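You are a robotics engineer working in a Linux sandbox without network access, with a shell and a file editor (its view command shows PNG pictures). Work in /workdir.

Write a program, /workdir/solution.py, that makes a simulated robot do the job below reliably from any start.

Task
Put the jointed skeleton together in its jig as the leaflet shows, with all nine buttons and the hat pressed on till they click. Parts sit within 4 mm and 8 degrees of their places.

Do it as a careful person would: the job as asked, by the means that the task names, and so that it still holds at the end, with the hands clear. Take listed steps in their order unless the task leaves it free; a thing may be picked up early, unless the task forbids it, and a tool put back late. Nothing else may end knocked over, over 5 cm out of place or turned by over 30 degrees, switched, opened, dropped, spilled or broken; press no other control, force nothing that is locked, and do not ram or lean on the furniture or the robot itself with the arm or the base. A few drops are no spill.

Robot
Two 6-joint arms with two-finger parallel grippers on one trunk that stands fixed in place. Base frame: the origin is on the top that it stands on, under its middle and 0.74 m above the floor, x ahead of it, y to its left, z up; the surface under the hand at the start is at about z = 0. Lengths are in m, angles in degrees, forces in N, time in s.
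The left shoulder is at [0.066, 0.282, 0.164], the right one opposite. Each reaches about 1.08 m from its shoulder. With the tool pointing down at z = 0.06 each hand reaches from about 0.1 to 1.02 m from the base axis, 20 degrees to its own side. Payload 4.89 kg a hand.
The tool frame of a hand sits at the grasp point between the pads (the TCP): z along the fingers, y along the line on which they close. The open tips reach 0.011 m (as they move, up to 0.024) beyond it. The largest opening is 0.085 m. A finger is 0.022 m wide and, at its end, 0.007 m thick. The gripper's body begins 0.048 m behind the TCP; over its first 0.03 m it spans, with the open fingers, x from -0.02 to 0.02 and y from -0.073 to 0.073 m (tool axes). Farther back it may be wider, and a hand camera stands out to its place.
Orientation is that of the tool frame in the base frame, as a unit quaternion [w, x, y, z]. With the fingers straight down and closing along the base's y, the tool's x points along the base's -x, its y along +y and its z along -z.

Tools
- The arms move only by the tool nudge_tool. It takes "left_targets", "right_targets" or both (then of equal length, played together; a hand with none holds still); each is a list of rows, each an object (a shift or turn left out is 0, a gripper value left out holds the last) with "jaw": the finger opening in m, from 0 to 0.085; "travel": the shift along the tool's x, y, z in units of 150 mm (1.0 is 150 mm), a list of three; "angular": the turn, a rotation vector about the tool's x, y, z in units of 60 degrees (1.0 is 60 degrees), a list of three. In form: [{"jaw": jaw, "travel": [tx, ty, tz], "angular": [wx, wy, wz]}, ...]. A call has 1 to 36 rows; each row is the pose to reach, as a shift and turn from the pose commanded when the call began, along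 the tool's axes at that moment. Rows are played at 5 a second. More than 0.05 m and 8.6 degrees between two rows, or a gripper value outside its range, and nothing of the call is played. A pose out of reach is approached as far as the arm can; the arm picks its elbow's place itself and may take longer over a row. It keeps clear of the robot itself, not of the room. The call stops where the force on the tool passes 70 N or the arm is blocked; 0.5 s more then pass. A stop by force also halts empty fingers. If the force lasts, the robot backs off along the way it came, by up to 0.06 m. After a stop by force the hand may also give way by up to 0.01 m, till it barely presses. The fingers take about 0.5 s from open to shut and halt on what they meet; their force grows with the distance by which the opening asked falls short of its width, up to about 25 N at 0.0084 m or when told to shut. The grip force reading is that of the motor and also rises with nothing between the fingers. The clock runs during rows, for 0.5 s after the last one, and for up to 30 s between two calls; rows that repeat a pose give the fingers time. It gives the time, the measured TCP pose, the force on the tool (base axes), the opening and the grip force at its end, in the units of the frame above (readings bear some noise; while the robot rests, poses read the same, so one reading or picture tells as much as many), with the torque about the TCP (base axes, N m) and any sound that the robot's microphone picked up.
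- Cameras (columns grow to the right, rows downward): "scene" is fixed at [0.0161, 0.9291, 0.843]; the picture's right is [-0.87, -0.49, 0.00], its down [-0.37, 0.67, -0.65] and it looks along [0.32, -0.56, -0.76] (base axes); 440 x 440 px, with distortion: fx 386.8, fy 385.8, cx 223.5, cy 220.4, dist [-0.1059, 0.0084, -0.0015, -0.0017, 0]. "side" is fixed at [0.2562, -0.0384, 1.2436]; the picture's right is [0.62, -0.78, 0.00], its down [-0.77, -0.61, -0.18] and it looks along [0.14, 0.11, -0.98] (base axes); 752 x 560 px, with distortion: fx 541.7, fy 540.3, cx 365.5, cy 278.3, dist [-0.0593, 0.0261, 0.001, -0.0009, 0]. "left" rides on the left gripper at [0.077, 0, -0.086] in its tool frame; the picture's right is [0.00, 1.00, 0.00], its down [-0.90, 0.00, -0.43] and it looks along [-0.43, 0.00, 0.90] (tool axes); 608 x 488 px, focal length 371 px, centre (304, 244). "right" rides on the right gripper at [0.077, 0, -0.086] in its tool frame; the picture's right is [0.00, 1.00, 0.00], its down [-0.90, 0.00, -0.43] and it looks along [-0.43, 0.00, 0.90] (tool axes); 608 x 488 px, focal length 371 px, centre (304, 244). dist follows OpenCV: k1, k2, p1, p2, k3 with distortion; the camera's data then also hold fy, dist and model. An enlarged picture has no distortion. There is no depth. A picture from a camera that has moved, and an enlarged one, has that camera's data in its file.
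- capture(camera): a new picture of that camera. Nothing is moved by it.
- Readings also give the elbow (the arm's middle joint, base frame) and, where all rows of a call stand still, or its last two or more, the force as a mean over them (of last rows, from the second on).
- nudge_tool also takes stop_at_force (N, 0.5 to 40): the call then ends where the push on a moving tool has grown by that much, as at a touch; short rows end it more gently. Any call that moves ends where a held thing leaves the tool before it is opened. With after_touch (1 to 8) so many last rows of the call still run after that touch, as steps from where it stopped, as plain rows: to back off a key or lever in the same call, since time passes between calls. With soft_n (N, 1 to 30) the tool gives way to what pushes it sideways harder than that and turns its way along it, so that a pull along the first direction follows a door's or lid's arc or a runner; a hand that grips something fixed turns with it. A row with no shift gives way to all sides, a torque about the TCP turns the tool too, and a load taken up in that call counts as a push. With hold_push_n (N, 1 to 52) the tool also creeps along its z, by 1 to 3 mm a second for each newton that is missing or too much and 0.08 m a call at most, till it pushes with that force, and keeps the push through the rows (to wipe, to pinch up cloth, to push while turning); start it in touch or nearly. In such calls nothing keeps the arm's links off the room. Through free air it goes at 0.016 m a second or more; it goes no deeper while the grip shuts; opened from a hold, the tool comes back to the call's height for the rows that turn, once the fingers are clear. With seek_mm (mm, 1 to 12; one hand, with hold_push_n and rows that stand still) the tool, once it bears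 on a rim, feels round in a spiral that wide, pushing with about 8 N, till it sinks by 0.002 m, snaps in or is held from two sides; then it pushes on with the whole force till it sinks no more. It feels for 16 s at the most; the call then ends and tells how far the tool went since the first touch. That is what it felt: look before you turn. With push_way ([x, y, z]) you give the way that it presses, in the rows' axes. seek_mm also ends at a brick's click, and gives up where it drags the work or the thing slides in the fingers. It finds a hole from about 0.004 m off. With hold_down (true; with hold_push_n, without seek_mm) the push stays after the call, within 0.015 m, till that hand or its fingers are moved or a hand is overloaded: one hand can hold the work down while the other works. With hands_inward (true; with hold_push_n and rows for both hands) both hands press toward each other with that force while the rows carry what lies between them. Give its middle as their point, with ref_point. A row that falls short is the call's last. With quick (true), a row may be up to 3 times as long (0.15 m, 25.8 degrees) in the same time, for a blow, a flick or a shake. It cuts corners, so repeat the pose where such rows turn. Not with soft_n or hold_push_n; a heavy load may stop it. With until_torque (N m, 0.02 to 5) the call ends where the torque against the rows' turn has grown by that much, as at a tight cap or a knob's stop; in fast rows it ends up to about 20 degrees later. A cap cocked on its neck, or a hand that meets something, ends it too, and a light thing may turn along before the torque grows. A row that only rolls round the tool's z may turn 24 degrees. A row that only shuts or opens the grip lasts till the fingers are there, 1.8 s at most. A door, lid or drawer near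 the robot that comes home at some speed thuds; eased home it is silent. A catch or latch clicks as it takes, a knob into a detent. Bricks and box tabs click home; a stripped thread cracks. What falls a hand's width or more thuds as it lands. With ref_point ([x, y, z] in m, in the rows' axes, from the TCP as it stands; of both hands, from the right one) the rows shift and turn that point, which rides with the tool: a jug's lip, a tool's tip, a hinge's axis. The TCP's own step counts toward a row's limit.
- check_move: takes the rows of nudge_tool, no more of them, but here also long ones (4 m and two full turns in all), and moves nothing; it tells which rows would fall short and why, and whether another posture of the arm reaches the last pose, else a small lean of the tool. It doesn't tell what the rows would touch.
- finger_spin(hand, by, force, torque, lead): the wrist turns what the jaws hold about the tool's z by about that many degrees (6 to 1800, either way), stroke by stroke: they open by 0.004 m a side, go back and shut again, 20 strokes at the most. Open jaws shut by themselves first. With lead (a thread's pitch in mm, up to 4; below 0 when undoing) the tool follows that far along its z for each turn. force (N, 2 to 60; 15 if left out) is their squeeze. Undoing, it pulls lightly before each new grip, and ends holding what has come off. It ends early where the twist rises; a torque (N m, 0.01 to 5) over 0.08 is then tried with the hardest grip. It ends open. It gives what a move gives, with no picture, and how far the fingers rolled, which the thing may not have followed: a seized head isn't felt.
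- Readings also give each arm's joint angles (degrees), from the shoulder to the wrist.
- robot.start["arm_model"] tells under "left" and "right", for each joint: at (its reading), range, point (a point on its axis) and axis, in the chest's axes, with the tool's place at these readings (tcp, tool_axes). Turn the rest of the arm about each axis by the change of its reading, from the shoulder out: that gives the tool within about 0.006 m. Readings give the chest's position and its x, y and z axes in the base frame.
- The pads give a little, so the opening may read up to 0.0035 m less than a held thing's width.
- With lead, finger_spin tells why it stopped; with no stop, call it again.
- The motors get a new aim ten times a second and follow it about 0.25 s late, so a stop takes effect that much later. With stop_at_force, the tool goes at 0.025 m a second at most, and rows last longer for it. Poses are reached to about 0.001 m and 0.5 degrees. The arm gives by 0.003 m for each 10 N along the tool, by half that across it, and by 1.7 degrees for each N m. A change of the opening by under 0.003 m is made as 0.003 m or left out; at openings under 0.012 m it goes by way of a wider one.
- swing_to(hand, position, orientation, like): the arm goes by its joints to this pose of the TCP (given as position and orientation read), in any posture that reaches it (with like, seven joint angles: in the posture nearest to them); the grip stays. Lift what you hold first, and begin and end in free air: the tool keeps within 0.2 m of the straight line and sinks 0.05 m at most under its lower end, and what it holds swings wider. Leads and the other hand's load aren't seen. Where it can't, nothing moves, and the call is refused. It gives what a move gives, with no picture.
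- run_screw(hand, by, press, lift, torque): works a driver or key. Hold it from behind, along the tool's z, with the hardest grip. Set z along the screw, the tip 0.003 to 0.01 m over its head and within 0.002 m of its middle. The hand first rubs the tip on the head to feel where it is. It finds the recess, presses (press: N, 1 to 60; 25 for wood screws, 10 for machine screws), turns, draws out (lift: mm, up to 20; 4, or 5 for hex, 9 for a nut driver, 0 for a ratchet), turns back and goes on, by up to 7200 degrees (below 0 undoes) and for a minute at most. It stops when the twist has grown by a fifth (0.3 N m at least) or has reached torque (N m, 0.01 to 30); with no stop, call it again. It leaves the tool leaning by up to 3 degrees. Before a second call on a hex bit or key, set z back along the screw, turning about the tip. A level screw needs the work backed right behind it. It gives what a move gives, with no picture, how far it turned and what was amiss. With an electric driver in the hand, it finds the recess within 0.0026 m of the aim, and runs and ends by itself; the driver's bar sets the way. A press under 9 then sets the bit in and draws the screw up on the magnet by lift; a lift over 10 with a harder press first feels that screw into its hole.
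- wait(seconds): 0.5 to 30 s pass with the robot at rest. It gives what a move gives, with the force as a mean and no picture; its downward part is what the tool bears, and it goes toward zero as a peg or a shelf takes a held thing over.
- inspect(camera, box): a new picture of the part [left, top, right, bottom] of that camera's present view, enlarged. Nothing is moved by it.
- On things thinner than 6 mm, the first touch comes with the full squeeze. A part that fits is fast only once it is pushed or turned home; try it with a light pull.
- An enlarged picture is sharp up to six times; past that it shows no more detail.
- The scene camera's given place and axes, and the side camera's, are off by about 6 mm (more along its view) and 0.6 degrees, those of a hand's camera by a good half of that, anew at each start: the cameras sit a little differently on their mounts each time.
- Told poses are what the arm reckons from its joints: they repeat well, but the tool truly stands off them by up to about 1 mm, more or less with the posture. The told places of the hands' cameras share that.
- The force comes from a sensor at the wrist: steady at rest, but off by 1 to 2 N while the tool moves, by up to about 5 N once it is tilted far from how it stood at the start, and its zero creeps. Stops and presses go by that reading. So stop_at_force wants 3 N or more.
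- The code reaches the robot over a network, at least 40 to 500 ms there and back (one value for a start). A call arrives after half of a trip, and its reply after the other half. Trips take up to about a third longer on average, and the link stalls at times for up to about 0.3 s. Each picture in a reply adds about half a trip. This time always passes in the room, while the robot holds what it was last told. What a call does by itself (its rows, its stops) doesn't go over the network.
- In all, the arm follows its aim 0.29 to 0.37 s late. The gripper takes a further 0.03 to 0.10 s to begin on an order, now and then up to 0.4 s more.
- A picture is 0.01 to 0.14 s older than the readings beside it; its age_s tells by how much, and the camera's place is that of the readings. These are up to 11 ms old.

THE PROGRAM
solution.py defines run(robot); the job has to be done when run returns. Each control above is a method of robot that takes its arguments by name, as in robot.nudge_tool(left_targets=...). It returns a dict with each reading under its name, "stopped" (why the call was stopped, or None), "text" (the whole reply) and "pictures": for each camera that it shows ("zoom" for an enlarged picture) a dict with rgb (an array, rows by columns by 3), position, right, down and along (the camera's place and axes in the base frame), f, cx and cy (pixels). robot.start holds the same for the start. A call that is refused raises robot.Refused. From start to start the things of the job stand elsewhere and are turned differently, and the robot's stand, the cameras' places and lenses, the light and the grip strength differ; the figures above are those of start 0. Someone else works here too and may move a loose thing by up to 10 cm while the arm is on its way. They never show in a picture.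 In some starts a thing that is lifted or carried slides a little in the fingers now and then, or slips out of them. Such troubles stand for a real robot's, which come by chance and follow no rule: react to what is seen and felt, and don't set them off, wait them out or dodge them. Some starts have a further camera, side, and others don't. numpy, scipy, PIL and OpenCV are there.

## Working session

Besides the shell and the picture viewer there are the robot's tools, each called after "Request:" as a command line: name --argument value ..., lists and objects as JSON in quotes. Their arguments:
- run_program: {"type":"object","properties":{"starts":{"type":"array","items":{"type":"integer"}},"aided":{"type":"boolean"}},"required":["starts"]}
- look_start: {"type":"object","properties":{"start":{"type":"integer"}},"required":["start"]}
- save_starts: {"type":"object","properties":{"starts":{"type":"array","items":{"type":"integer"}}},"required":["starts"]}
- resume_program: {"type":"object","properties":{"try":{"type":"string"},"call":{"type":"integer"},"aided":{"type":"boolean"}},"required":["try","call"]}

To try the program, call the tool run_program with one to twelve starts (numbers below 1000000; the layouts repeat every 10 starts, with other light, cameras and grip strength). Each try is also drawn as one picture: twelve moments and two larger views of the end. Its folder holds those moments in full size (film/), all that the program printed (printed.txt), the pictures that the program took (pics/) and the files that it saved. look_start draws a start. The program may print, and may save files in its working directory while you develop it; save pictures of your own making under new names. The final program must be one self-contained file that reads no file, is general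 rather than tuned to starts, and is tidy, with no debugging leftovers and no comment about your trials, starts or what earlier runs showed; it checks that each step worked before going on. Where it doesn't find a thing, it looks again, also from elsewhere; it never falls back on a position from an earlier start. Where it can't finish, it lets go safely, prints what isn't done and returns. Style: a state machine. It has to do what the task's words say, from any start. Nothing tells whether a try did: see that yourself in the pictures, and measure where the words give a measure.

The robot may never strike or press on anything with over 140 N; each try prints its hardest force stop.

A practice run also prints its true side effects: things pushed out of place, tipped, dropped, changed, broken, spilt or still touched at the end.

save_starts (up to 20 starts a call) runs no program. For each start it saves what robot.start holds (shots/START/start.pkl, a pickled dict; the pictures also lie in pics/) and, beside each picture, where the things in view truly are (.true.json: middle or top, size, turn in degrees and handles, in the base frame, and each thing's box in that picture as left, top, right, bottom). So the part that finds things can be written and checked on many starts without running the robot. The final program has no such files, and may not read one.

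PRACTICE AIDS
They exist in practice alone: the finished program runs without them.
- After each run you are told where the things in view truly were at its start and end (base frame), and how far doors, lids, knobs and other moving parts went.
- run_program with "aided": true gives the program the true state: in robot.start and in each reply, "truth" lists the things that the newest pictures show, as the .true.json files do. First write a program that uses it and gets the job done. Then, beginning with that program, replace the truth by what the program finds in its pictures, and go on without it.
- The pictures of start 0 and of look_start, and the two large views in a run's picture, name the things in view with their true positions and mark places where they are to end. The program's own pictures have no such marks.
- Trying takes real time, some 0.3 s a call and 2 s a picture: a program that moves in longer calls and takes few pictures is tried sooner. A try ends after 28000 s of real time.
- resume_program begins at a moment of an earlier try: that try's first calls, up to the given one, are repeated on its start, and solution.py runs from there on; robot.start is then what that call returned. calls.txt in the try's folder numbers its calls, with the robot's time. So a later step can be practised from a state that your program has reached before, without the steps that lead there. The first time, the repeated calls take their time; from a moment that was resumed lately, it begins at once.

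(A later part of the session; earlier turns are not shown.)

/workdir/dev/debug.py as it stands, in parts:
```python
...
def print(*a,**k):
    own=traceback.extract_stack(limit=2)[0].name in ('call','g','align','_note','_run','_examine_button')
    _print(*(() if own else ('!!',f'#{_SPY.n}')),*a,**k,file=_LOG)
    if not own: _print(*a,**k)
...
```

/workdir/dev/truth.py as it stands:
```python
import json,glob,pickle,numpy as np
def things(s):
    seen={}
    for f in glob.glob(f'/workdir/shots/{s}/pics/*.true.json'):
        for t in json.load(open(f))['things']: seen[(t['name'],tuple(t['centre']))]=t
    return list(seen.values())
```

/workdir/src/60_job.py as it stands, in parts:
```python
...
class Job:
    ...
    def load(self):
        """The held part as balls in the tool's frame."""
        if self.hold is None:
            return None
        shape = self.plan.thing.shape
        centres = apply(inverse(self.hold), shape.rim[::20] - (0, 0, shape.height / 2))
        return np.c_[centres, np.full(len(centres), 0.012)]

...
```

```bash
cd /workdir && cat src/20_vision.py
```

```text
# ---------------------------------------------------------------- seeing

TABLE_AREA = np.array([(-0.06, -0.86), (0.8, 0.86)])
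LEVEL = np.array([9, 9, 0.5, 1, 1, 200]) * MM          # how freely a fit may shift (m) and turn (rad) a part
LOOSE = np.array([15, 15, 8, 20, 20, 200]) * MM
ASKEW = np.array([9, 9, 6, 150, 150, 200]) * MM
SEATED = np.array([2, 2, 0.1, 0.5, 0.5, 40]) * MM


def tip_at(opening):
    """How far the fingertips reach beyond the TCP."""
    return np.interp(opening, (0.03, 0.045, 0.06, 0.085), (0.0238, 0.0218, 0.019, 0.011))


def finger_solids(opening):
    tip, inner = tip_at(opening), opening / 2 - 1.5 * MM
    pad = [(0.012, inner, tip + MM), (0.012, inner + 0.011, tip + MM), (0.012, inner + 0.017, tip - 0.016),
           (0.012, inner, tip - 0.04), (0.012, inner + 0.018, tip - 0.04)]
    link = [(0.016, inner + 0.001, tip - 0.036), (0.012, inner + 0.031, tip - 0.042),
            (0.02, 0.006, -0.06), (0.01, 0.07, -0.07)]
    return [np.r_[np.multiply(part, (1, side, 1)), np.multiply(part, (-1, side, 1))]
            for part in (pad, link) for side in (1, -1)]


def camera_pose(data):
    pose = shift(*data["position"])
    pose[:3, :3] = Rotation.from_matrix(np.c_[data["right"], data["down"], data["along"]]).as_matrix()
    return pose


class Picture:
    """A picture from a hand's camera, with a mask of what the fingers and other things hide."""

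    def __init__(self, data, correction):
        self.rgb = np.float32(data["rgb"])
        red, green, blue = cv2.split(self.rgb)
        self.tints = {"pale": red, "warm": red - blue, "orange": red - 0.6 * (green + blue),
                      "purple": np.log(self.rgb + 15) @ np.float32([120, -150, 30])}
        self.told = camera_pose(data)
        self.camera = self.told @ correction
        self.focal, self.centre = data["f"], np.array([data["cx"], data["cy"]]) - 0.5
        self.hidden = np.zeros(self.rgb.shape[:2], np.float32)

    def project(self, points):
        local = (points - self.camera[:3, 3]) @ self.camera[:3, :3]
        return np.float32(self.centre + self.focal * local[..., :2] / np.maximum(local[..., 2:], 5 * MM))

    def pixel_size(self, point):
        return max((point - self.camera[:3, 3]) @ self.camera[:3, 2], 0.05) / self.focal

    def sample(self, image, points):
        return cv2.remap(image, self.project(points), None, cv2.INTER_LINEAR, borderMode=cv2.BORDER_REPLICATE)

    def shows(self, points):
        return cv2.remap(self.hidden, self.project(points), None, cv2.INTER_LINEAR, borderValue=1.0) == 0

    def behind(self, pose, solids):
        """The same picture, in which these convex solids hide what lies behind them."""
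        other = copy(self)
        other.hidden = self.hidden.copy()
        for solid in solids:
            outline = cv2.convexHull(self.project(apply(pose, solid)))
            cv2.fillConvexPoly(other.hidden, np.int32(outline.round()), 1.0)
        return other

    def behind_things(self, things):
        return self.behind(np.eye(4), [apply(thing.pose, solid) for thing in things for solid in thing.shape.solids])

    def tint_for(self, shape, floor):
        """The tint in which a part stands out. On the table a button does so by its warmth, even in bright light."""
        return self.tints["warm" if shape is BUTTON and floor < PLATE / 2 else shape.tint]

    def fall(self, points, tint):
        """How steeply a tint falls off along each row of points."""
        profiles = cv2.GaussianBlur(self.sample(tint, points), (7, 3), 1.2, sigmaY=0.6)
        return np.maximum(profiles[:, :-2] - profiles[:, 2:], 0) * self.shows(points[:, 1:-1])

    def edges(self, shape, pose, reach):
        """Looks for a shape's outline within reach of a pose. A wall that faces the camera shows two edges.

        Gives the outline points that have an edge, the normals of the planes of sight through these edges, the
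        points' offsets from the planes, which of them face the camera, and how many points were in view.
        """
        rim, normals = apply(pose, shape.rim), shape.normals @ pose[:3, :3].T
        step = max(0.5 * self.pixel_size(rim.mean(0)), 0.1 * MM)
        count = int(np.ceil(reach / step)) + 3
        points = rim[:, None] + step * np.arange(-count, count + 1)[:, None] * normals[:, None]
        in_view = self.shows(points[:, count - 3:count + 4]).all(1)
        tint = self.tint_for(shape, pose[2, 3])
        fall = self.fall(points, tint)
        facing = (((self.camera[:3, 3] - rim) * normals).sum(1) > 0) & (shape.wall > 0)
        fall[facing] += self.fall(points - shape.wall * pose[:3, 2], tint)[facing]
        nearness = 1 - 0.5 * np.linspace(-1, 1, fall.shape[1]) ** 2
        best = (fall * nearness)[:, 1:-1].argmax(1) + 1
        before, peak, after = (fall[np.arange(len(rim)), best + i] for i in (-1, 0, 1))
        between = np.clip((after - before) / (4 * peak - 2 * before - 2 * after + 1e-6), -1, 1)
        offset = (best + 1 - count + between) * step
        found = in_view & (peak > max(3.0, 0.15 * np.percentile(peak, 70)))
        planes = np.cross(rim - self.camera[:3, 3], shape.tangents @ pose[:3, :3].T)
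        planes /= (planes * normals).sum(1, keepdims=True)
        return rim[found], planes[found], offset[found], facing[found], in_view.sum()

    def fit(self, shape, pose, freedom=LEVEL, reach=4 * MM, others=()):
        """The thing of this shape that lies near a pose, as this and perhaps other pictures show it."""
        motion, match, share = align([(picture, Thing(shape, pose)) for picture in (self, *others)], freedom, reach)
        return Thing(shape, motion @ pose, match, share)

    def fit_or_askew(self, shape, pose, freedom, reach):
        """The same, but if the outline agrees much better with that of a part that lies askew, it gives that."""
        level, askew = self.fit(shape, pose, freedom, reach), self.fit(shape, pose, ASKEW, 5 * MM)
        return replace(askew, askew=True) if askew.match > max(level.match + 0.1, 0.8) else level

    def shows_back(self, forearm):
        """Tells the back of a forearm from its face, which has a dark line along it."""
        u, v = np.meshgrid(np.linspace(-4, 4, 17) * MM, np.arange(-40, -20, 2) * MM)
        points = apply(forearm.pose, np.dstack([u, v, 0 * u + PLATE]))
        profiles = self.sample(self.rgb, points)[self.shows(points).all(1), :, 2]
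        if len(profiles) < 3:
            return forearm.upside_down
        profile = np.median(profiles, 0)
        return profile.min() > 0.85 * min(profile[0], profile[-1])

    def shows_hole(self, face):
        """Tells the underside of a button from its top. In any light, hardly any blue comes out of the hole."""
        centres = np.array([(u, v) for u in np.linspace(-1.5, 1.5, 5) for v in np.linspace(-1.5, 1.5, 5)])[:, None]
        rings = [np.pad(MM * (centres + radius * COMPASS), ((0, 0), (0, 0), (0, 1))) for radius in (2, 4.6)]
        inner, outer = (np.log(self.sample(self.rgb[..., 2], apply(face, ring)) + 3) for ring in rings)
        return np.percentile(outer - inner, 25, axis=1).max() > 0.4

    def orange_patch(self, point):
        """How far the orange patch next to a point reaches in each direction of the picture, if there is one."""
        redness = cv2.GaussianBlur(np.log((self.rgb[..., 0] + 15) / (self.rgb[..., 1] + 15)), (0, 0), 1)
        mask = cv2.morphologyEx(np.uint8((redness > 0.38) & (self.hidden == 0)), cv2.MORPH_OPEN, np.ones((5, 5)))
        rims = [rim[:, 0] for rim in cv2.findContours(mask, cv2.RETR_EXTERNAL, cv2.CHAIN_APPROX_NONE)[0]
                if 6 * MM < cv2.minEnclosingCircle(rim)[1] * self.pixel_size(point) < 14 * MM]
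        rim = min(rims, key=lambda rim: np.linalg.norm(rim.mean(0) - self.project(point)), default=None)
        return None if rim is None else (rim @ COMPASS.T).max(0)

    def has_colour(self, thing):
        """Tells a bone from its print on the jig, and a button from other round things, by how much yellower it is."""
        rim, normals = thing.shape.rim, thing.shape.normals
        rings = np.array([apply(thing.pose, rim + way * normals) for way in (-3 * MM, 4 * MM)])
        inner, outer = self.sample(self.rgb, rings)[:, self.shows(rings).all(0)] + 1
        yellower = np.median(np.log(inner[:, 1] / inner[:, 2] * outer[:, 2] / outer[:, 1])) if len(inner) else 0
        return thing.shape is HAT or yellower > (0.4 if thing.shape is BUTTON else 0.13)

    def glare(self):
        """The mask of what is too bright to show much."""
        return cv2.morphologyEx(np.uint8(self.rgb[..., 2] > 215), cv2.MORPH_OPEN, np.ones((9, 9))) * (self.hidden == 0)

    def table_edge(self):
        """How far ahead the table ends, if the picture shows that."""
        x, y = np.meshgrid(np.arange(0.62, 0.9, 2 * MM), np.arange(-0.6, 0.6, 5 * MM))
        points = np.dstack([x, y, 0 * x])
        profiles = self.sample(self.tints["warm"], points)[self.shows(points).all(1)]
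        return x[0, np.median(np.diff(profiles), 0).argmax()] if len(profiles) > 15 else None

    def search(self, shapes, floor=0.0, freedom=LEVEL, trust=0.8):
        """Finds the things of these shapes that lie at about the height of a floor."""
        cell = 2 * MM
        grid = np.stack(np.meshgrid(*(np.arange(low, high, cell) for low, high in TABLE_AREA.T)), -1)
        found = []
        for shape in shapes:
            points = np.dstack([grid, np.full(grid.shape[:2], floor + shape.height)])
            in_view = np.uint8(self.shows(points))
            left, top, width, height = cv2.boundingRect(in_view)
            if min(width, height) < 10:
                continue
            crop = np.s_[top:top + height, left:left + width]
            blur = 0.4 * cell / self.pixel_size(points[crop].mean((0, 1)))
            view = self.sample(cv2.GaussianBlur(self.tint_for(shape, floor), (0, 0), blur), points[crop])
            slope = np.dstack(np.gradient(cv2.GaussianBlur(view, (0, 0), 0.8))[::-1])
            slope /= np.linalg.norm(slope, axis=2, keepdims=True) + 4
            slope *= cv2.erode(in_view[crop], np.ones((3, 3)))[..., None]
            for row, column, yaw in best_matches(slope, shape, cell):
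                pose = flat(*grid[crop][row, column], floor, yaw) @ shift(*-shape.middle[:2], 0)
                found.append(self.fit(shape, pose, freedom, 3 * MM + shape.radius / 30))
        return [thing for thing in found if thing.trust > trust]


def best_matches(slope, shape, cell):
    """The cells and turns at which a shape's outline agrees best with a field of edge directions."""
    size = int(shape.radius / cell) + 2
    yaws = np.arange(0, 360 / shape.symmetry, 360 / np.ceil(shape.radius / (1.2 * MM)))
    rim, normals, scores = shape.rim[shape.level] - shape.middle, shape.normals[shape.level], []
    for yaw in yaws:
        columns, rows = np.int32(apply(turn("z", yaw), rim)[:, :2].T / cell + size + 0.5)
        kernel = np.zeros((2 * size + 1, 2 * size + 1, 2), np.float32)
        np.add.at(kernel, (rows, columns), apply(turn("z", yaw), -normals)[:, :2] / len(rows))
        scores.append(sum(cv2.filter2D(slope[..., i], -1, kernel[..., i], borderType=cv2.BORDER_CONSTANT)
                          for i in (0, 1)))
    best = np.max(scores, 0)
    peaks = np.argwhere((best > 0.33) & (best == cv2.dilate(best, np.ones((7, 7)))))
    peaks = sorted(peaks, key=lambda peak: -best[tuple(peak)])[:KIT.get(shape, 1) + 8]
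    return [(row, column, yaws[np.argmax([score[row, column] for score in scores])]) for row, column in peaks]


def align(sights, freedom, reach):
    """Moves things together until their outlines lie on the edges of their pictures.

    Gives the motion, the share of the outlines in view that then has an edge, and the share that is in view.
    """
    middle = np.mean([thing.middle for _, thing in sights], 0)
    grain = max(0.6 * sights[0][0].pixel_size(middle), 0.25 * MM)
    stiffness = np.diag(np.r_[freedom, 0.2 * grain] ** -2.0)
    motion, gone = np.eye(4), np.zeros(7)
    for reach in np.maximum(reach * np.array([1, 1, 0.6, 0.4, 0.25, 0.15, 0.15]), 1.5 * grain):
        *columns, in_view = zip(*(picture.edges(thing.shape, motion @ thing.pose, reach) for picture, thing in sights))
        points, planes, offsets, facing = (np.concatenate(column) for column in columns)
        pivot = apply(motion, middle)
        slopes = np.c_[planes, np.cross(points - pivot, planes), np.ones(len(points))]
        step = robust_step(slopes, offsets - gone[6], max(reach / 3, 0.5 * grain) * (1 + facing), stiffness, gone)
        motion = shift(*pivot) @ twist(step) @ shift(*-pivot) @ motion
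        gone += step
    matched = (np.abs(offsets - gone[6]) < 1.5 * grain).sum()
    return motion, matched / max(sum(in_view), 15), sum(in_view) / sum(len(thing.shape.rim) for _, thing in sights)


def robust_step(slopes, offsets, noise, stiffness, gone):
    """A least-squares step that gives little weight to stray edges and is held back by a prior."""
    step = np.zeros(len(gone))
    for _ in range(4):
        weights = 1 / (noise ** 2 + (offsets - slopes @ step) ** 2) / 4
        step = np.linalg.solve(slopes.T * weights @ slopes + stiffness, slopes.T * weights @ offsets - stiffness @ gone)
    return step


def tumbled_button(pictures, near):
    """The pose of the body of a button that lies any way up, from its silhouettes, or None. Its ends may be swapped."""
    patches = [picture.orange_patch(near) for picture in pictures]
    if any(patch is None for patch in patches):
        return None
    weights, origins = [np.diag([0, 0, 1e-3])], [near]
    for picture, patch in zip(pictures, patches):
        ray = picture.camera[:3, :3] @ np.r_[2 * patch @ COMPASS / len(COMPASS) - picture.centre, picture.focal]
        weights.append(np.eye(3) - np.outer(ray, ray) / (ray @ ray))
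        origins.append(picture.camera[:3, 3])
    middle = np.linalg.solve(sum(weights), sum(weight @ origin for weight, origin in zip(weights, origins)))

    def misfit(pose):
        body = apply(pose, BUTTON_BODY)
        errors = np.array([(picture.project(body) @ COMPASS.T).max(0) for picture in pictures]) - patches
        return np.std(errors + np.roll(errors, len(COMPASS) // 2, 1)) * pictures[0].pixel_size(middle)

    poses = [flat(*middle, yaw) @ turn("x", tilt) for tilt in range(0, 91, 10) for yaw in range(0, 360, 10)]
    pose = min(poses, key=misfit)
    return pose if misfit(pose) < 1.5 * MM and 0 < middle[2] < 0.05 else None


def distinct(things):
    """Of things that overlap, keeps the one that was seen best."""
    kept = []
    for thing in sorted(things, key=lambda thing: -thing.trust):
        near = [other for other in kept
                if np.linalg.norm(other.middle - thing.middle) < other.shape.radius + thing.shape.radius]
        if not any(other.overlaps(thing) for other in near):
            kept.append(thing)
    return kept


def calibrate(pictures, jig):
    """Finds how a hand's camera really sits, and the jig with it, from pictures of the jig's print."""
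    correction, jig, gone = np.eye(4), levelled(jig), np.zeros(13)
    stiffness = np.diag((np.array([5, 5, 5, 10, 10, 10, 50, 50, 0.01, 2, 2, 100, 0.1]) * MM) ** -2.0)
    for round_ in range(8):
        slopes, offsets = [], []
        middle = apply(jig, JIG.middle)
        for picture in pictures:
            picture.camera = picture.told @ correction
            seen = picture.fit(JIG, jig, LOOSE, 12 * MM).pose if round_ < 3 else jig
            points, planes, offset, *_ = picture.edges(JIG, seen, 2 * MM)
            offset += ((points - apply(jig @ inverse(seen), points)) * planes).sum(1)
            local, sights = apply(inverse(picture.camera), points), planes @ picture.camera[:3, :3]
            slopes.append(np.c_[-sights, -np.cross(local, sights), planes, np.cross(points - middle, planes),
                                np.ones(len(points))])
            offsets.append(offset - gone[12])
        noise = 3 * MM if round_ < 2 else 0.4 * MM
        step = robust_step(np.concatenate(slopes), np.concatenate(offsets), noise, stiffness, gone)
        correction = correction @ twist(step)
        jig = shift(*middle) @ twist(step[6:]) @ shift(*-middle) @ jig
        gone += step
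    for picture in pictures:
        picture.camera = picture.told @ correction
    return correction, jig, np.mean(np.abs(np.concatenate(offsets)) < 0.7 * MM)
```

```bash
cd /workdir && sed -n 1,330p src/60_job.py
```

```text
# ---------------------------------------------------------------- the job

def view(x, y, z, yaw, pitch=0):
    return flat(x, y, z, yaw) @ turn("y", pitch) @ DOWN


def mirrored(side, pose):
    mirror = mirror_of(side)
    return pose * mirror * mirror[:, None]


JIG_SEARCH = [view(0.36, y, 0.42, 0, 15) for y in (0.05, -0.2, 0.25)]
JIG_VIEWS = [(90, -90, 0.34, 0), (50, -60, 0.13, 0), (0, -60, 0.14, 90), (10, -130, 0.14, -90), (-50, -120, 0.13, 180),
             (-40, -80, 0.3, 180)]                        # u, v, height and yaw, from the jig's origin
OVERVIEWS = [(0, -115, 0.24, 0), (0, -115, 0.24, 180)]
SURVEY = [view(0.2, 0.17, 0.36, -140, 10), view(0.5, 0.53, 0.38, 0, 5), view(0.36, 0.46, 0.38, 165, 5)]
SECOND_SURVEY = [view(0.58, 0.3, 0.38, 45, 5), view(0.4, 0.64, 0.3, 10, 10), view(0.27, 0.66, 0.3, 150, 0),
                 view(0.26, 0.16, 0.32, -160, 5), view(0.56, 0.05, 0.38, 0, 10), view(0.36, 0.2, 0.34, 20, 10)]
LOOK, CARRY = 0.06, 0.048                                 # heights for a look at a part, and of a carried part
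DETOUR = 8                                                # the cost of setting a part aside to take it anew
OFFERS = 3                                                # how often a part is offered to its seat in one grip
LOOKS = 3                                                 # how often a part is examined before it is taken as noted
FUMBLES = 3                                               # how many grips may fail before the part is pushed elsewhere
TRIES = 40                                                # fresh starts and setbacks, for each step


@dataclass(eq=False)
class Plan:
    thing: Thing
    arm: Arm
    grip: Grip
    idle: np.ndarray                                      # the posture in which the other arm waits
    offers: int                                           # those that are left; with none, the part is set aside
    cost: float

    @property
    def tool(self):
        return self.thing.pose @ self.grip.hold

    @property
    def descent(self):
        return [raised(self.tool, height) for height in np.linspace(LOOK, 0, 6)]


def tightness(spare):
    """The cost of having only so much room to spare."""
    return np.interp(spare, (0, 3 * MM, AMPLE), (20, 10, 0), left=np.inf)


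class Job:
    """The state machine. Each state is a method that returns the next state, or None at the end."""

    def __init__(self, robot):
        self.robot = robot
        self.arms = {side: Arm(robot, side) for side in ("left", "right")}
        self.arm = self.arms["left"]                      # the one at work
        self.room, self.table = Room(), Table()
        self.step = self.plan = None
        self.hold = None                                  # the tool's pose in the frame of the part that it holds
        self.seat = self.goal = None                      # where that part is to go: as noted, and as the hand sees it
        self.lost_at = None                               # where a part was last known to be
        self.measured = False                             # no bone has been touched since the pegs were measured
        self.tries, self.misses = Counter(), Counter()    # by step
        self.failed = []                                  # the plans that have failed with the part at hand

    def run(self):
        state = self.begin
        while state:
            try:
                state = state()
            except (Setback, self.robot.Refused) as setback:
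                print(f"{self.step or 'Setting up'}: {setback}")
                if state == self.finish:
                    break
                remedy = self.make_room if isinstance(setback, Cramped) else self.recover
                state = remedy if self.may_try() else self.finish
        missing = [step for step in STEPS if step not in self.table.fitted]
        print(f"Not done: {', '.join(missing)}." if missing else "The skeleton is put together.")

    def may_try(self):
        self.tries[self.step] += 1 if self.step else TRIES // 4
        return self.tries[self.step] < TRIES

    @property
    def shape(self):
        return STEPS[self.step]

    @property
    def height(self):
        """How high the part is carried. The rib cage may droop in the fingers."""
        return CARRY + 0.02 * (self.shape is RIB_CAGE)

    def lift_from(self, pose):
        return max(self.height - pose[2, 3], 0.026)

    @property
    def load(self):
        """The held part as balls in the tool's frame."""
        if self.hold is None:
            return None
        shape = self.plan.thing.shape
        centres = apply(inverse(self.hold), shape.rim[::20] - (0, 0, shape.height / 2))
        return np.c_[centres, np.full(len(centres), 0.012)]

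    # ------------------------------------------------------------ getting about

    def other(self, arm):
        return self.arms[opposite(arm.side)]

    def travel(self, arm, pose, opening=None, then=()):
        """Takes a hand to a pose, if the robot allows a way there and on through further poses. Tells if it does."""
        goal, idle = posture_of(arm.side, pose), self.other(arm).posture
        for poses in self.room.routes(arm.side, arm.posture, goal, idle, self.load):
            if arm.allows([*poses, *then]):
                arm.follow(poses, opening)
                return True
            if then and arm.allows(poses):
                break
        return False

    def rest(self, arm, posture=RESTS[0]):
        there = np.abs((arm.posture - posture) / (2, 0.01, 0.01, 3, 3, 3)).max() < 1
        return there or self.travel(arm, Figure(arm.side, posture).tool[0])

    def clear_way(self, arm, idle=RESTS[0]):
        """Sends the other arm to wait in a posture. If this arm stands in its way, it draws back first."""
        return self.rest(self.other(arm), idle) or self.rest(arm) and self.rest(self.other(arm), idle)

    def spare(self, arm, tools, idle=RESTS[0], load=None):
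        """The least clearance over each series of tool poses (the last axis of poses)."""
        postures = posture_of(arm.side, tools.reshape(-1, 4, 4))
        return self.room.clearance(arm.side, postures, idle, load).reshape(tools.shape[:-2]).min(-1)

    # ------------------------------------------------------------ looking

    def look_from(self, arm, pose):
        """A picture from a pose, or None if the hand can't get there."""
        if self.spare(arm, pose[None]) < 0 or not self.clear_way(arm) or not self.travel(arm, pose, 0.085):
            return None
        self.arm = arm
        return arm.picture()

    def over_jig(self, u, v, height, yaw):
        return view(*apply(self.table.jig, (u * MM, v * MM, 0))[:2], height, yaw)

    def views_over(self, arm, place):
        """A low and a high pose from which a hand can see a place, as far as there is room for them."""
        away = place[:2] - BASE[:2] * mirror_of(arm.side)[:2]
        x, y = place[:2] + away * (np.clip(np.linalg.norm(away), 0.3, 0.8) / np.linalg.norm(away) - 1)
        for height, yaws in ((0.2, (0, 45, -45, 90, -90)), (0.3, (180, 135, -135, 90, -90))):
            poses = [view(x, y, height, yaw_of(arm.aim @ DOWN) + yaw) for yaw in yaws]
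            yield from [pose for pose in poses if self.spare(arm, pose[None]) > AMPLE / 2][:1]

    def beside_leaflet(self, picture):
        return picture.behind(self.room.leaflet, LEAFLET.solids)

    def look_round(self, arm, pose, shapes=KIT):
        """Notes what can be seen from a pose. Enlarged pictures are exposed anew, so they show what glare hides."""
        picture = self.look_from(arm, pose)
        if picture is None:
            return None
        picture = self.beside_leaflet(picture)
        self.table.note(picture, shapes)
        glare = picture.behind_things([self.table.plate]).glare()
        for _ in range(6):
            density = cv2.blur(np.float32(glare), (130, 130), borderType=cv2.BORDER_CONSTANT)
            _, most, _, (column, row) = cv2.minMaxLoc(cv2.GaussianBlur(density, (0, 0), 10))
            if most < 0.08:
                break
            self.table.note(self.beside_leaflet(arm.enlarge(column, row, 95)), shapes)
            glare[max(row - 60, 0):row + 60, max(column - 75, 0):column + 75] = 0
        return picture

    def look_for_part(self, arm, pose):
        """Tells whether one more part for the present step can be seen from a pose."""
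        known = len(self.table.lying(self.shape))
        picture = self.look_round(arm, pose, [self.shape])
        if picture and len(self.table.lying(self.shape)) <= known:
            self.table.note_stray(picture, self.shape)
        return len(self.table.lying(self.shape)) > known

    def pictures_from(self, poses, thing):
        """Close pictures of a thing from some poses, after which the hand comes back; none if there's no room."""
        arm, here = self.arm, self.arm.aim
        if self.spare(arm, np.array(poses), self.plan.idle) < 0 or not self.travel(arm, poses[0], then=poses[1:]):
            return []
        pictures = [arm.picture(thing)]
        for pose in poses[1:]:
            arm.follow(arm.line(pose, 0.02))
            pictures.append(arm.picture(thing))
        if not self.travel(arm, here):
            raise Setback("there is no clear way back")
        return pictures

    def from_aside(self, thing):
        """One picture leaves the height and tilt of a part in doubt. This gives a second, if there is room for it."""
        one_side, other_side = (self.arm.aim @ shift(0, way, 0) for way in (0.05, -0.05))
        return self.pictures_from([one_side], thing) or self.pictures_from([other_side], thing)

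    def from_above(self, thing):
        """Two pictures from nearly straight above, where least is hidden, if there is room for them."""
        for yaw in (0, 90, -90, 180):
            above = view(*thing.middle + (0, 0, 0.075), yaw_of(self.arm.aim @ DOWN) + yaw)
            if pictures := self.pictures_from([above @ shift(-0.06, way, 0) for way in (0.03, -0.03)], thing):
                return pictures
        return []

    def examine(self, picture, thing):
        """A bone or the hat as a close picture shows it, or None if it isn't there."""
        seen = level = picture.fit(thing.shape, levelled(thing.pose), LEVEL, 5 * MM)
        askew = picture.fit(thing.shape, thing.pose, ASKEW, 6 * MM)
        if askew.match > level.match + 0.15 or thing.askew and askew.pose[2, 3] > 4 * MM:
            if not thing.upside_down:
                others = self.from_aside(thing)
                fits = [picture.fit(thing.shape, shift(0, 0, rise) @ thing.pose, ASKEW, 6 * MM, others)
                        for rise in (0, -0.01, 0.01)]
                askew = picture.fit(thing.shape, max(fits, key=lambda fit: fit.match).pose, ASKEW, 2 * MM, others)
            seen = askew
        if seen.match < 0.74 or seen.share < 0.3:
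            return None
        if self.shape is FOREARM:
            level.shape = askew.shape = BACKS[FOREARM] if picture.shows_back(seen) else FOREARM
        if seen.upside_down or seen.outline[:, 2].max() > seen.shape.height + 3.5 * MM:
            return replace(askew, askew=True)
        return replace(seen, pose=levelled(seen.pose))

    def examine_button(self, picture, thing):
        """A button as close pictures show it, or None if it isn't there."""
        if thing.askew and thing.looks:
            end = thing.pose @ shift(0, 5.5 * MM, 8 * MM) @ turn("x", -90)
            swapped = thing.shape is TOPPLED_BUTTON and self.plan.grip is RIGHTING and picture.shows_hole(end)
            return replace(thing, pose=thing.pose @ turn("z", 180 * swapped))
        yaw = yaw_of(thing.pose)
        level = picture.fit(BUTTON, levelled(thing.pose), LEVEL, 5 * MM)
        if level.match > 0.9 and not thing.askew and not picture.shows_hole(level.pose @ shift(0, 0, 11 * MM)):
            return Thing(BUTTON, flat(*level.pose[:2, 3], 0, yaw))
        others = [other for other in self.table.things if other is not thing and other.shape.tint != "pale"]
        pictures = self.from_above(thing) or [picture, *self.from_aside(thing)]
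        body = tumbled_button([each.behind_things(others) for each in pictures], thing.middle)
        if body is None:
            return None
        (x, y, z), axis = body[:3, 3], body[:3, 2]
        if axis[2] < 0.7:
            yaw += wrap(2 * (np.degrees(np.arctan2(axis[1], axis[0])) - 90 - yaw)) / 2
            return Thing(TOPPLED_BUTTON, flat(x, y, max(z - 8 * MM, 0), yaw), askew=True)
        if pictures[0].shows_hole(body @ shift(0, 0, 5.5 * MM)):
            return Thing(UPTURNED_BUTTON, flat(x, y, max(z - 6 * MM, 0), yaw_of(self.arm.aim) - 90), askew=True)
        perched = bool(z > 9 * MM)
        return Thing(BUTTON, flat(x, y, z - 6 * MM if perched else 0, yaw), askew=perched)

    # ------------------------------------------------------------ planning

    def plans_for(self, thing, grips=None):
        """The ways to take a thing."""
        grips = grips or GRIPS[thing.shape]
        holds = np.array([grip.hold for grip in grips])
        tools = thing.pose @ holds
        series = np.stack([raised(tools, height) for height in (0, LOOK / 3, LOOK)], 1)
        costs = np.interp(self.table.crowding(thing, grips) / MM, (-12, -1, 3), (80, 8, 0))
        hidden = [apply(inverse(hold), thing.shape.middle)[0] < -0.025 for hold in holds]      # by the fingers
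        costs += [grip.cost + 3 * unseen for grip, unseen in zip(grips, hidden)]
        fits = np.array([grip.direct for grip in grips])
        seated = np.array(self.table.seats(self.step))[None] @ holds[fits][:, None]
        seated = np.stack([seated, raised(seated, self.height)], 2)
        plans = []
        for arm in self.arms.values():
            postures = posture_of(arm.side, tools)
            effort = np.abs(postures[:, 5]) / 200 + postures[:, 1] + (arm is not self.arm)
            for plan in self.failed:
                effort += [2 * (plan.arm is arm and plan.grip is grip) + (plan.grip.place == grip.place)
                           for grip in grips]
            best = np.full(len(grips), np.inf)
            for rank, idle in enumerate(RESTS):
                spare, onward = self.spare(arm, series, idle), np.full(len(grips), np.inf)
                if thing.upside_down:
                    onward[fits] = 0
                elif fits.any() and spare.max() > 0 and not thing.askew:
                    onward[fits] = tightness(self.spare(arm, seated, idle).max(1)) / 2
                total = costs + effort + 0.5 * rank + tightness(spare) + np.minimum(onward, DETOUR)
                plans += [Plan(thing, arm, grips[i], idle, OFFERS * (onward[i] < DETOUR), total[i])
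                          for i in np.flatnonzero(total < best)]
                best = np.minimum(best, total)
                if best.min() < 3 or spare.max() < -0.5:
                    break
        return plans

    def cost_of(self, thing):
        """What it costs to take a thing in the best way."""
        return min((plan.cost for plan in self.plans_for(thing)), default=np.inf)

    def take_up(self, plan, then=()):
        """Brings a hand to where a plan begins, if the robot allows all of it. Tells if it does."""
        arm, descent = plan.arm, plan.descent
        if not self.clear_way(arm, plan.idle) or not self.travel(arm, descent[0], plan.grip.opening, [*descent, *then]):
            return False
        self.plan, self.arm = plan, arm
        return True

    # ------------------------------------------------------------ the states

    def begin(self):
        for arm in self.arms.values():
            arm.follow(arm.line(shift(0, 0, max(0.36 - arm.pose[2, 3], 0)) @ arm.aim, 0.03))
        return self.find_jig

    def find_jig(self):
        for arm in self.arms.values():
            for pose in JIG_SEARCH:
                picture = self.look_from(arm, mirrored(arm.side, pose))
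                for thing in distinct(picture.search([JIG], freedom=LOOSE)) if picture else []:
                    self.table.jig = levelled(thing.pose)
                    return self.survey
        raise Setback("the jig isn't to be seen")

    def survey(self):
        """Each hand in turn calibrates its camera on the jig and looks over its side of the table."""
        edges = []
        for arm in self.arms.values():
            pictures = []
            for place in JIG_VIEWS:
                picture = self.look_from(arm, self.over_jig(*place))
                pictures += [picture] if picture else []
                if picture and self.room.leaflet is None:
                    found = distinct(picture.search([LEAFLET], freedom=LOOSE))
                    self.room.leaflet = found[0].pose if found else None
            if len(pictures) < 4 or self.room.leaflet is None:
                raise Setback("the jig or the leaflet isn't seen from enough sides")
            arm.correction, jig, match = calibrate(pictures, self.table.jig)
```

```bash
cd /workdir && sed -n 331,620p src/60_job.py
```

```text
            if match < 0.8:
                raise Setback("the pictures of the jig don't agree")
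            self.table.jig = levelled(jig)
            self.room.leaflet = levelled(pictures[0].fit(LEAFLET, self.room.leaflet, LOOSE, 8 * MM).pose)
            for picture in (pictures[0], pictures[-1]):
                self.table.note(self.beside_leaflet(picture))
            pictures = [self.look_round(arm, mirrored(arm.side, pose)) for pose in SURVEY]
            edges += [picture.table_edge() for picture in pictures if picture]
        self.room.wall = min(filter(None, edges), default=self.room.wall)
        for arm in (self.arm, self.other(self.arm)):
            for pose in SECOND_SURVEY:
                if not self.table.complete:
                    self.look_round(arm, mirrored(arm.side, pose))
        return self.choose

    def choose(self):
        """Takes up the next step of the leaflet, and brings a hand over a part for it."""
        self.plan = None
        self.step = next((step for step in STEPS if step not in self.table.fitted), None)
        if self.step is None or not self.may_try():
            return self.finish
        if self.step not in SLOTS and not self.measured:
            return self.measure
        things = self.table.lying(self.shape)
        stuck = len(self.failed) > FUMBLES and all(self.table.plate.gap(thing.middle) > 0 for thing in things)
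        plans = [] if stuck else [plan for thing in things for plan in self.plans_for(thing)]
        for plan in sorted(plans, key=lambda plan: (not plan.thing.askew, plan.cost))[:40]:
            if self.take_up(plan):
                return self.approach
        return self.shove if things else self.search

    def shove(self):
        """Pushes a part that can't be gripped where it lies to a better place, with the shut fingers."""
        thing = max(self.table.lying(self.shape), key=lambda thing: thing.askew)
        fumbled, self.failed = len(self.failed) > FUMBLES, []
        for behind, there in sorted(self.table.shoves(thing), key=lambda shove: self.cost_of(shove[1])):
            way = there.pose @ inverse(thing.pose)
            for plan in sorted(self.plans_for(behind, PUSHES), key=lambda plan: plan.cost)[:6]:
                arm, end = plan.arm, way @ plan.tool
                if plan.cost < 30 and self.spare(arm, end[None], plan.idle) > 0 and self.take_up(plan, [end]):
                    self.table.loose.remove(thing)
                    self.lost_at = there.middle
                    arm.grip(0)
                    arm.feel(plan.tool, 6, 4 * MM)
                    arm.play(arm.line(way @ arm.aim, 5 * MM), stop_at_force=10)
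                    arm.retreat(LOOK)
                    return self.look_nearby
        return self.choose if fumbled else self.search

    def measure(self):
        """Measures the fitted bones against each other, and so their pegs."""
        self.measured = True
        for arm in (self.arm, self.other(self.arm)):
            for place in OVERVIEWS:
                picture = self.look_from(arm, self.over_jig(*place))
                if picture:
                    self.table.remeasure(picture)
                    return self.choose
        return self.choose

    def search(self):
        """Looks from further places until a part for the step shows."""
        for arm in (self.arm, self.other(self.arm)):
            poses = [self.over_jig(*place) for place in OVERVIEWS]
            poses += [mirrored(arm.side, pose) for pose in SURVEY + SECOND_SURVEY]
            if any(self.look_for_part(arm, pose) for pose in poses):
                return self.choose
        print(f"{self.step}: no part for it is found within reach")
        return self.finish

    def look_nearby(self):
        """Looks for a part that has been moved or has slipped, from over its last place."""
        place, self.lost_at = self.lost_at, None
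        first = self.other(self.arm) if place[1] * mirror_of(self.arm.side)[1] < -0.2 else self.arm
        for arm in (first, self.other(first)):
            poses = list(self.views_over(arm, place))
            if any(self.look_for_part(arm, pose) for pose in poses) or len(poses) > 1:
                break
        return self.choose

    def approach(self):
        """Looks closely whether the part still lies as noted, and just how."""
        noted = self.plan.thing
        if noted.looks >= LOOKS:
            return self.grasp
        examine = self.examine_button if self.shape is BUTTON else self.examine
        seen = examine(self.arm.picture(noted), noted)
        self.table.loose.remove(noted)
        if seen is None:
            self.lost_at = noted.middle
            raise Setback("the part is no longer where it was")
        seen.looks = noted.looks + 1
        self.table.loose.append(seen)
        self.plan.thing = seen
        as_planned = (seen.shape, seen.askew) == (noted.shape, noted.askew)
        as_planned &= angle_between(seen.pose, noted.pose) < 25
        as_planned &= seen.upside_down or abs(seen.middle - noted.middle)[2] < 3 * MM
        as_planned &= noted.looks > 0 or not seen.askew    # among other things, the grip depends on just where it lies
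        return self.grasp if as_planned and self.arm.allows(self.plan.descent) else self.choose

    def grasp(self):
        arm, plan, tool = self.arm, self.plan, self.plan.tool
        doubt = 2 * MM if plan.thing.askew else 0
        arm.settle(raised(tool, plan.thing.shape.height + 3 * MM + doubt))
        arm.feel(deeper(tool, doubt), 6, 2.5 * MM)
        self.table.loose.remove(plan.thing)
        self.lost_at = plan.thing.middle
        if arm.short_of(tool) > 3 * MM + doubt:
            raise Setback("the fingers met something on the way down")
        arm.grip(0)
        if not -4.5 * MM < arm.opening - plan.grip.width < 2 * MM:
            raise Setback("the fingers didn't close on the part")
        along, _, depth = (inverse(tool) @ arm.pose)[:3, 3]
        self.hold, self.lost_at = plan.grip.hold @ shift(along, 0, depth), None
        self.table.vacated += [plan.thing] * (not plan.thing.askew)
        lift = self.lift_from(plan.thing.pose)           # from among other things, it has to go straight up
        arm.follow(arm.line(shift(0, 0, lift) @ arm.aim if plan.thing.askew else raised(arm.aim, lift), 0.015))
        return self.set_aside if not plan.offers else self.turn_over if plan.thing.upside_down else self.carry

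    def turn_over(self):
        """Turns a part that lay the wrong way up, sets it on the table and lets it tip the rest of the way."""
        arm = self.arm
        self.plan.offers = 0
        standing = self.plan.thing.shape.turned @ self.hold
        self.travel(arm, shift(0, 0, 0.07) @ arm.aim)
        for things in self.table.free_spots(self.shape, arm.pose):
            tools = np.array([thing.pose for thing in things]) @ standing
            series = np.stack([shift(0, 0, rise) @ tools for rise in (0.06, 0.01)], 1)
            spare = self.spare(arm, series, self.plan.idle, self.load)
            best = np.argmax(spare)
            if spare[best] > 0.7 * AMPLE and self.travel(arm, series[best, 0], then=[tools[best]]):
                arm.play(arm.line(shift(0, 0, -5 * MM) @ tools[best], 3 * MM), stop_at_force=3)
                arm.grip(0.05)
                self.hold, self.lost_at = None, things[best].middle
                arm.follow(arm.line(series[best, 0], 0.02))
                return self.look_nearby
        return self.set_aside

    def set_aside(self):
        """Lays the held part on a free spot, from which it can be taken in a grip that suits the jig."""
        arm = self.arm
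        self.plan.offers, self.failed = 0, [self.plan]
        for roomy in (True, False):
            for things in self.table.free_spots(self.plan.thing.shape, arm.pose @ inverse(self.hold)):
                tools = np.array([thing.pose for thing in things]) @ self.hold
                series = np.stack([raised(tools, self.height), tools], 1)
                costs = tightness(self.spare(arm, series, self.plan.idle, self.load))
                best = np.argmin(costs + np.abs(posture_of(arm.side, tools)[:, 5] - arm.posture[5]) / 400)
                if costs[best] == np.inf or roomy and self.cost_of(things[best]) >= DETOUR:
                    continue
                if self.travel(arm, series[best, 0], then=[tools[best]]):
                    arm.follow(arm.line(raised(tools[best], 0.02), 0.015))
                    arm.feel(deeper(tools[best], 8 * MM), 3, 2.5 * MM)
                    self.table.loose.append(things[best])
                    self.release()
                    return self.choose
        self.plan.offers = int(self.plan.grip.direct and not self.plan.thing.upside_down)
        raise Setback("there is no free spot on the table")

    def release(self):
        self.arm.grip(self.arm.opening + 2 * PLAY)
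        self.hold = None
        self.arm.retreat(LOOK, 0.025)

    def carry(self):
        """Takes the part over its seat."""
        arm, seats = self.arm, self.table.seats(self.step)
        self.plan.offers -= 1
        tools = np.array(seats) @ self.hold
        series = np.stack([raised(tools, self.lift_from(seats[0])), tools], 1)
        costs = tightness(self.spare(arm, series, self.plan.idle, self.load))
        for i in np.argsort(costs + np.abs(posture_of(arm.side, tools)[:, 5] - arm.posture[5]) / 40):
            if costs[i] < np.inf and self.travel(arm, series[i, 0], then=[tools[i]]):
                self.seat = seats[i]
                return self.sight
        self.plan.offers = 0
        raise Setback("there is no clear way to the jig")

    def sight(self):
        """Measures how the part lies in the fingers, and where its seat is."""
        arm, shape = self.arm, self.shape
        picture = arm.picture()
        freedom = np.array([2, 2, 0.3, 1, 1, 0.1] if shape is BUTTON else [3, 3, 0.4, 8, 8, 20]) * MM
        fit = picture.fit_or_askew if shape.tint == "pale" else picture.fit
        expected = arm.pose @ inverse(self.hold)
        held = fit(shape, expected, freedom, 3 * MM)
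        if tilt_of(held.pose) > 6 and self.step in SLOTS:  # it hangs from the fingers, and swings back when set down
            pinch = shift(*self.plan.grip.place, PLATE / 2)
            held.pose = levelled(held.pose @ pinch, (expected @ pinch)[2, 3]) @ inverse(pinch)
        picky = self.tries[self.step] < 3                 # later on, a new grip would hardly be better
        if held.match < (0.65 if picky else 0.3) or tilt_of(held.pose) > (2 if picky and self.step not in SLOTS else 6):
            self.plan.offers = 0
            raise Setback("the part doesn't lie right in the fingers")
        self.hold = inverse(held.pose) @ arm.pose
        self.goal = self.table.offset(picture.behind_things([held])) @ self.seat
        return self.insert

    def insert(self):
        """Lowers the part onto its seat. After several misses, it tries a little to this side and to that."""
        arm, snaps = self.arm, self.shape in (BUTTON, HAT)
        misses = self.misses[self.step]
        aside = MM * COMPASS[68 * misses % len(COMPASS)] * (misses > 1 and self.plan.offers < OFFERS - 1)
        tool = shift(*aside, 0) @ self.goal @ self.hold
        arm.clicked = False
        arm.settle(raised(tool, 0.011 if self.step in SLOTS else 0.009 if snaps else 0.017))
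        arm.feel(deeper(tool, 2 * MM), 7)
        if arm.short_of(tool) > (4.5 if self.step in SLOTS else 3) * MM and not (snaps and arm.clicked):
            self.misses[self.step] += 1
            raise Setback("the part doesn't go down on its seat")
        if snaps and not arm.clicked:
            arm.feel(deeper(tool, 7 * MM), 25)
        self.release()
        return self.press if snaps and not arm.clicked else self.check

    def press(self):
        """Presses a part that hasn't clicked yet with the tips of the shut fingers."""
        arm = self.arm
        top = self.goal @ shift(0, 0, 11 * MM if self.shape is BUTTON else PLATE)
        tool = view(*top[:2, 3], top[2, 3] + tip_at(0), yaw_of(arm.aim @ DOWN))
        arm.grip(0)
        arm.settle(raised(tool, 0.01))
        arm.feel(deeper(tool, 0.013), 40)
        arm.retreat(LOOK, 0.025)
        arm.grip(self.plan.grip.opening)
        return self.check

    def check(self):
        """Looks whether the part lies in its seat, and notes just how."""
        shape, picture = self.shape, self.arm.picture()
        offset = self.table.offset(picture.behind(self.seat, shape.solids))
        free = picture.fit(shape, offset @ self.seat, np.array([3, 3, 2, 30, 30, 50]) * MM, 3 * MM)
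        pose = inverse(offset) @ picture.fit(shape, offset @ self.seat, SEATED, 3 * MM).pose
        there = free.match > (0.74 if shape.tint == "pale" else 0.6)
        there = there and distance(pose, self.seat) < 3 * MM and tilt_of(free.pose) < 3
        if not there and not (self.arm.clicked and shape in (BUTTON, HAT)):
            self.lost_at = self.seat[:3, 3]
            raise Setback("the part isn't in its place")
        self.table.fitted[self.step] = Thing(shape, levelled(pose, self.seat[2, 3]) if there else self.seat)
        self.measured &= shape is BUTTON and len(self.table.fitted) < len(STEPS) - 1
        self.failed = []
        return self.choose

    def make_room(self):
        """Sends the other arm as far out of the way as it goes."""
        if self.rest(self.other(self.arm), RESTS[-1]) and self.plan:
            self.plan.idle = RESTS[-1]
        return self.recover

    def recover(self):
        """Gets the hand clear after a setback. A part still held is offered again or laid down, a lost one sought."""
        arm, plan = self.arm, self.plan
        if self.step is None:
            return self.begin
        if plan is None:
            return self.choose
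        if self.hold is not None:
            self.measured = False
            arm.grip(0)
            part = arm.pose @ inverse(self.hold)
            if arm.opening > plan.grip.width / 2:
                arm.retreat(max(self.height - part[2, 3], 0))
                return self.carry if plan.offers else self.set_aside
            self.hold, self.lost_at = None, apply(part, self.shape.middle)
        self.failed.append(plan)
        self.plan = None
        if arm.pose[2, 3] < 0.075:
            arm.grip(max(arm.opening + PLAY, plan.grip.opening))
            arm.retreat(LOOK)
        return self.choose if self.lost_at is None else self.look_nearby

    def finish(self):
        """Lets go of what may still be held, and takes both hands clear."""
        if self.hold is not None:
            self.arm.feel(raised(self.arm.aim, -(self.arm.pose @ inverse(self.hold))[2, 3]), 4)
            self.release()
        for arm in (self.arm, self.other(self.arm)):
            self.rest(arm)


def run(robot):
    Job(robot).run()
```

```bash
cd /workdir && cat dev/show.py dev/lib.py dev/t_stray.py dev/t_route.py; python3 dev/show.py 049_start55 0.6 140 141 142 143 144 145 2>&1 | tail -3
```

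```text
exec(open('/workdir/dev/lib.py').read())
# show.py run scale n...
run=sys.argv[1]; sc=float(sys.argv[2]); ims=[]
for n in sys.argv[3:]:
    r=run
    if ':' in n: r,n=n.split(':')
    p=runpic(r,int(n)); p.hidden*=0.3; im=draw(p,p.fits,labels=False); im=cv2.resize(im,(608,488)); cv2.putText(im,n,(5,20),0,0.6,(0,255,255),2); ims.append(im)
sheet(ims,min(len(ims),int(2.7/sc)),'/tmp/g.png',sc)
import glob,sys,pickle,time
sys.path.insert(0,'/workdir/dev')
from truth import things as truth_things
for f in sorted(glob.glob('/workdir/src/*.py')):
    exec(compile(open(f).read(),f,'exec'))
def load(run,name,opening=0.085,corr=None):
    d=pickle.load(open(f'/workdir/runs/{run}/saved.pkl','rb'))[name]
    T=shift(*d['tcp']); T[:3,:3]=d['R']
    return Picture(d,np.eye(4) if corr is None else corr).behind(T,finger_solids(opening))
def draw(p,things,scale=1,labels=True):
    im=np.uint8(p.rgb[:,:,::-1]*(1-0.35*p.hidden[...,None])+p.hidden[...,None]*(0,60,0)).copy()
    im=cv2.resize(im,None,fx=scale,fy=scale,interpolation=cv2.INTER_CUBIC)
    for t in things:
        for u in (p.project(apply(t.pose,t.shape.rim[::2]))+0.5)*scale-0.5:
            if 0<=u[0]<im.shape[1]-1 and 0<=u[1]<im.shape[0]-1: im[int(u[1]+.5),int(u[0]+.5)]=(0,255,0) if t.shape.name!='jig' else (255,255,0)
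        if labels:
            u=p.project(t.middle)*scale; cv2.putText(im,f'{t.shape.name[:5]} {t.match:.2f}',(int(u[0]),int(u[1])),0,0.45,(0,0,255),1,cv2.LINE_AA)
    return im
def sheet(ims,cols,out,scale=1.0):
    ims=[cv2.resize(i,None,fx=scale,fy=scale,interpolation=cv2.INTER_AREA) for i in ims]
    while len(ims)%cols: ims.append(np.zeros_like(ims[0]))
    cv2.imwrite(out,np.vstack([np.hstack(ims[i:i+cols]) for i in range(0,len(ims),cols)]))
SHAPES={s.name:s for s in [*KIT,*BACKS.values(),TOPPLED_BUTTON,UPTURNED_BUTTON,JIG,LEAFLET]}|{k+' print':v for k,v in PRINTS.items()}
def runpic(run,n):
    L=pickle.load(open(f'/workdir/runs/{run}/log.pkl','rb')); e=[p for p in L['pics'] if p['n']==n][0]
    fs=sorted((f for f in glob.glob(f'/workdir/runs/{run}/pics/*.png') if '/000_' not in f),key=lambda f:int(f.split('/')[-1].split('_')[0]))
    f=fs[[p['n'] for p in L['pics']].index(n)-len(L['pics'])]
    p=Picture(dict(e['data'],rgb=cv2.imread(f)[:,:,::-1]),e['corr']).behind(e['pose'],finger_solids(e['opening'])); p.tool=e['pose']; p.log=L
    p.fits=[Thing(SHAPES[s],b) for k,l in L.get('fits',[]) if k==n for s,a,b in l]; p.before=[Thing(SHAPES[s],a) for k,l in L.get('fits',[]) if k==n for s,a,b in l]
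    return p
_RUNS={}
def runpic(run,n):
    if run not in _RUNS:
        L=pickle.load(open(f'/workdir/runs/{run}/log.pkl','rb'))
        _RUNS[run]=L,sorted((f for f in glob.glob(f'/workdir/runs/{run}/pics/*.png') if '/000_' not in f),key=lambda f:int(f.split('/')[-1].split('_')[0]))
    L,fs=_RUNS[run]; i=[p['n'] for p in L['pics']].index(n); e=L['pics'][i]; f=fs[i-len(L['pics'])]
    p=Picture(dict(e['data'],rgb=cv2.imread(f)[:,:,::-1]),e['corr']).behind(e['pose'],finger_solids(e['opening'])); p.tool=e['pose']; p.log=L; p.side=e['side']; p.opening=e['opening']
    p.fits=[Thing(SHAPES[s],b) for k,l in L.get('fits',[]) if k==n for s,a,b in l]; p.before=[Thing(SHAPES[s],a) for k,l in L.get('fits',[]) if k==n for s,a,b in l]
    return p
import re
def cases(runs,pattern):
    for run in runs:
        for l in open(f'/workdir/runs/{run}/log.txt'):
            m=re.search(r'pic#(\d+) '+pattern,l)
            if m: yield run,int(m.group(1)),l.strip()
R19=['019_start%d'%s for s in (0,22,3,34,25,6,27,28,9)]
exec(open('/workdir/dev/lib.py').read())
cv2.setNumThreads(1)
def table(p,n):
    L=p.log; S=L['states'][max(k for k in L['states'] if k<=n)]
    T=Table(); T.jig=S['jig']; T.fitted={k:Thing(STEPS[k],v) for k,v in S['fitted'].items()}; T.loose=[Thing(SHAPES[a],b,*c) for a,b,*c in S['loose']]
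    return T,p.behind(S['leaflet'],LEAFLET.solids)
if __name__=='__main__':
  for run in sys.argv[1:]:
    ns=[int(m.group(1)) for l in open(f'/workdir/runs/{run}/log.txt') for m in [re.search(r'#(\d+) measure ->',l)] if m]
    if run=='032_start79': ns=[112,116,139,143,180]
    for n in ns[:6]:
        p=runpic(run,n); t0=time.time(); out=[]
        for shape in KIT:
            T,q=table(p,n); k=len(T.loose)
            if sum(t.shape is shape for t in T.fitted.values())==KIT[shape]: continue
            T.note_stray(q,shape)
            for t in T.loose[k:]: out.append(f'{t.shape.name} {(t.middle*1e3).round()} tilt {tilt_of(t.pose):.0f} m{t.match:.2f} s{t.share:.2f}')
        print(run,n,f'{time.time()-t0:.0f}s',out,flush=True)
exec(open('/workdir/dev/lib.py').read())
def offline(run,n):
    L=pickle.load(open(f'/workdir/runs/{run}/log.pkl','rb')); S=L['states'][n]
    job=Job.__new__(Job); job.room=Room(); job.room.leaflet=S['leaflet']; job.room.wall=S['wall']; T=job.table=Table()
    T.jig=S['jig']; T.extent=S['extent']; T.fitted={k:Thing(STEPS[k],v) for k,v in S['fitted'].items()}; T.loose=[Thing(SHAPES[a],b,*c) for a,b,*c in S['loose']]
    job.arms={}; job.failed=[]; job.hold=None; job.routes=[]
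    for s in ('left','right'):
        a=Arm.__new__(Arm); a.side=s; a.aim=a.pose=S['aim'][s]; a.allows=lambda p:True
        def follow(poses,jaw=None,a=a): job.routes.append((a.side,np.array(poses))); a.aim=a.pose=poses[-1]
        a.follow=follow; a.feel=lambda *x:None; a.grip=lambda *x:None; a.opening=0.016; job.arms[s]=a
    job.arm=job.arms[S['side']]; job.step=next(s for s in STEPS if s not in T.fitted)
    return job
    p=runpic(r,int(n)); p.hidden*=0.3; im=draw(p,p.fits,labels=False); im=cv2.resize(im,(608,488)); cv2.putText(im,n,(5,20),0,0.6,(0,255,255),2); ims.append(im)
  File "<string>", line 36, in runpic
ValueError: 140 is not in list
```

```bash
cd /workdir && grep -n "pic#1[3-5][0-9]\|#13[0-9] \|#14[0-9] " runs/049_start55/log.txt | cut -c1-170 | head -40; python3 -c "
import pickle
for r in ('049_start55','049_start51'):
    L=pickle.load(open(f'/workdir/runs/{r}/log.pkl','rb')); print([p['n'] for p in L['pics']][-60:])"
```

```text
37:    #133 l n=5 [6] -> p=[613.4 412.8  25.8] F=[1.3, 0.1, 0.5] w=0.0199  
39:!! #137 left forearm: DROP [339 157  73]
40:  #140 recover -> look_nearby
41:  #147 look_nearby -> choose
43:    pic#153 examine/forearm: d=[-1.07  0.3  -0.59] rot=[-0.   -0.01 -0.3 ] match=0.94 share=0.84
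44:    pic#153 examine/forearm: d=[-0.34  0.31 -2.17] rot=[-0.03  0.6  -0.29] match=0.95 share=0.84
[27, 30, 33, 37, 43, 46, 49, 53, 57, 60, 63, 66, 70, 75, 89, 90, 93, 107, 118, 124, 127, 143, 147, 153, 164, 175, 178, 181, 186, 189, 208, 219, 227, 230, 234, 237, 240, 241, 245, 246, 247, 250, 253, 254, 257, 258, 263, 267, 270, 276, 280, 283, 286, 290, 293, 296, 299, 304, 308, 311]
[417, 421, 424, 428, 431, 434, 437, 440, 444, 447, 451, 454, 457, 461, 464, 467, 471, 474, 478, 481, 484, 487, 490, 494, 497, 501, 504, 507, 510, 513, 517, 520, 524, 527, 530, 539, 543, 547, 551, 554, 557, 561, 564, 567, 570, 575, 579, 582, 588, 592, 595, 598, 602, 605, 608, 611, 612, 617, 621, 624]
```

```bash
cd /workdir && python3 dev/show.py 049_start55 0.9 143 147 227 230 2>&1 | tail -3; cp /tmp/g.png /tmp/g1.png;  python3 -c "
import pickle
for r in ('049_start51',):
    L=pickle.load(open(f'/workdir/runs/{r}/log.pkl','rb')); print([p['n'] for p in L['pics'] if 350<p['n']<400])"
```

```text
[362, 366, 369, 372, 375, 379, 382, 385, 388, 392, 395, 398]
```

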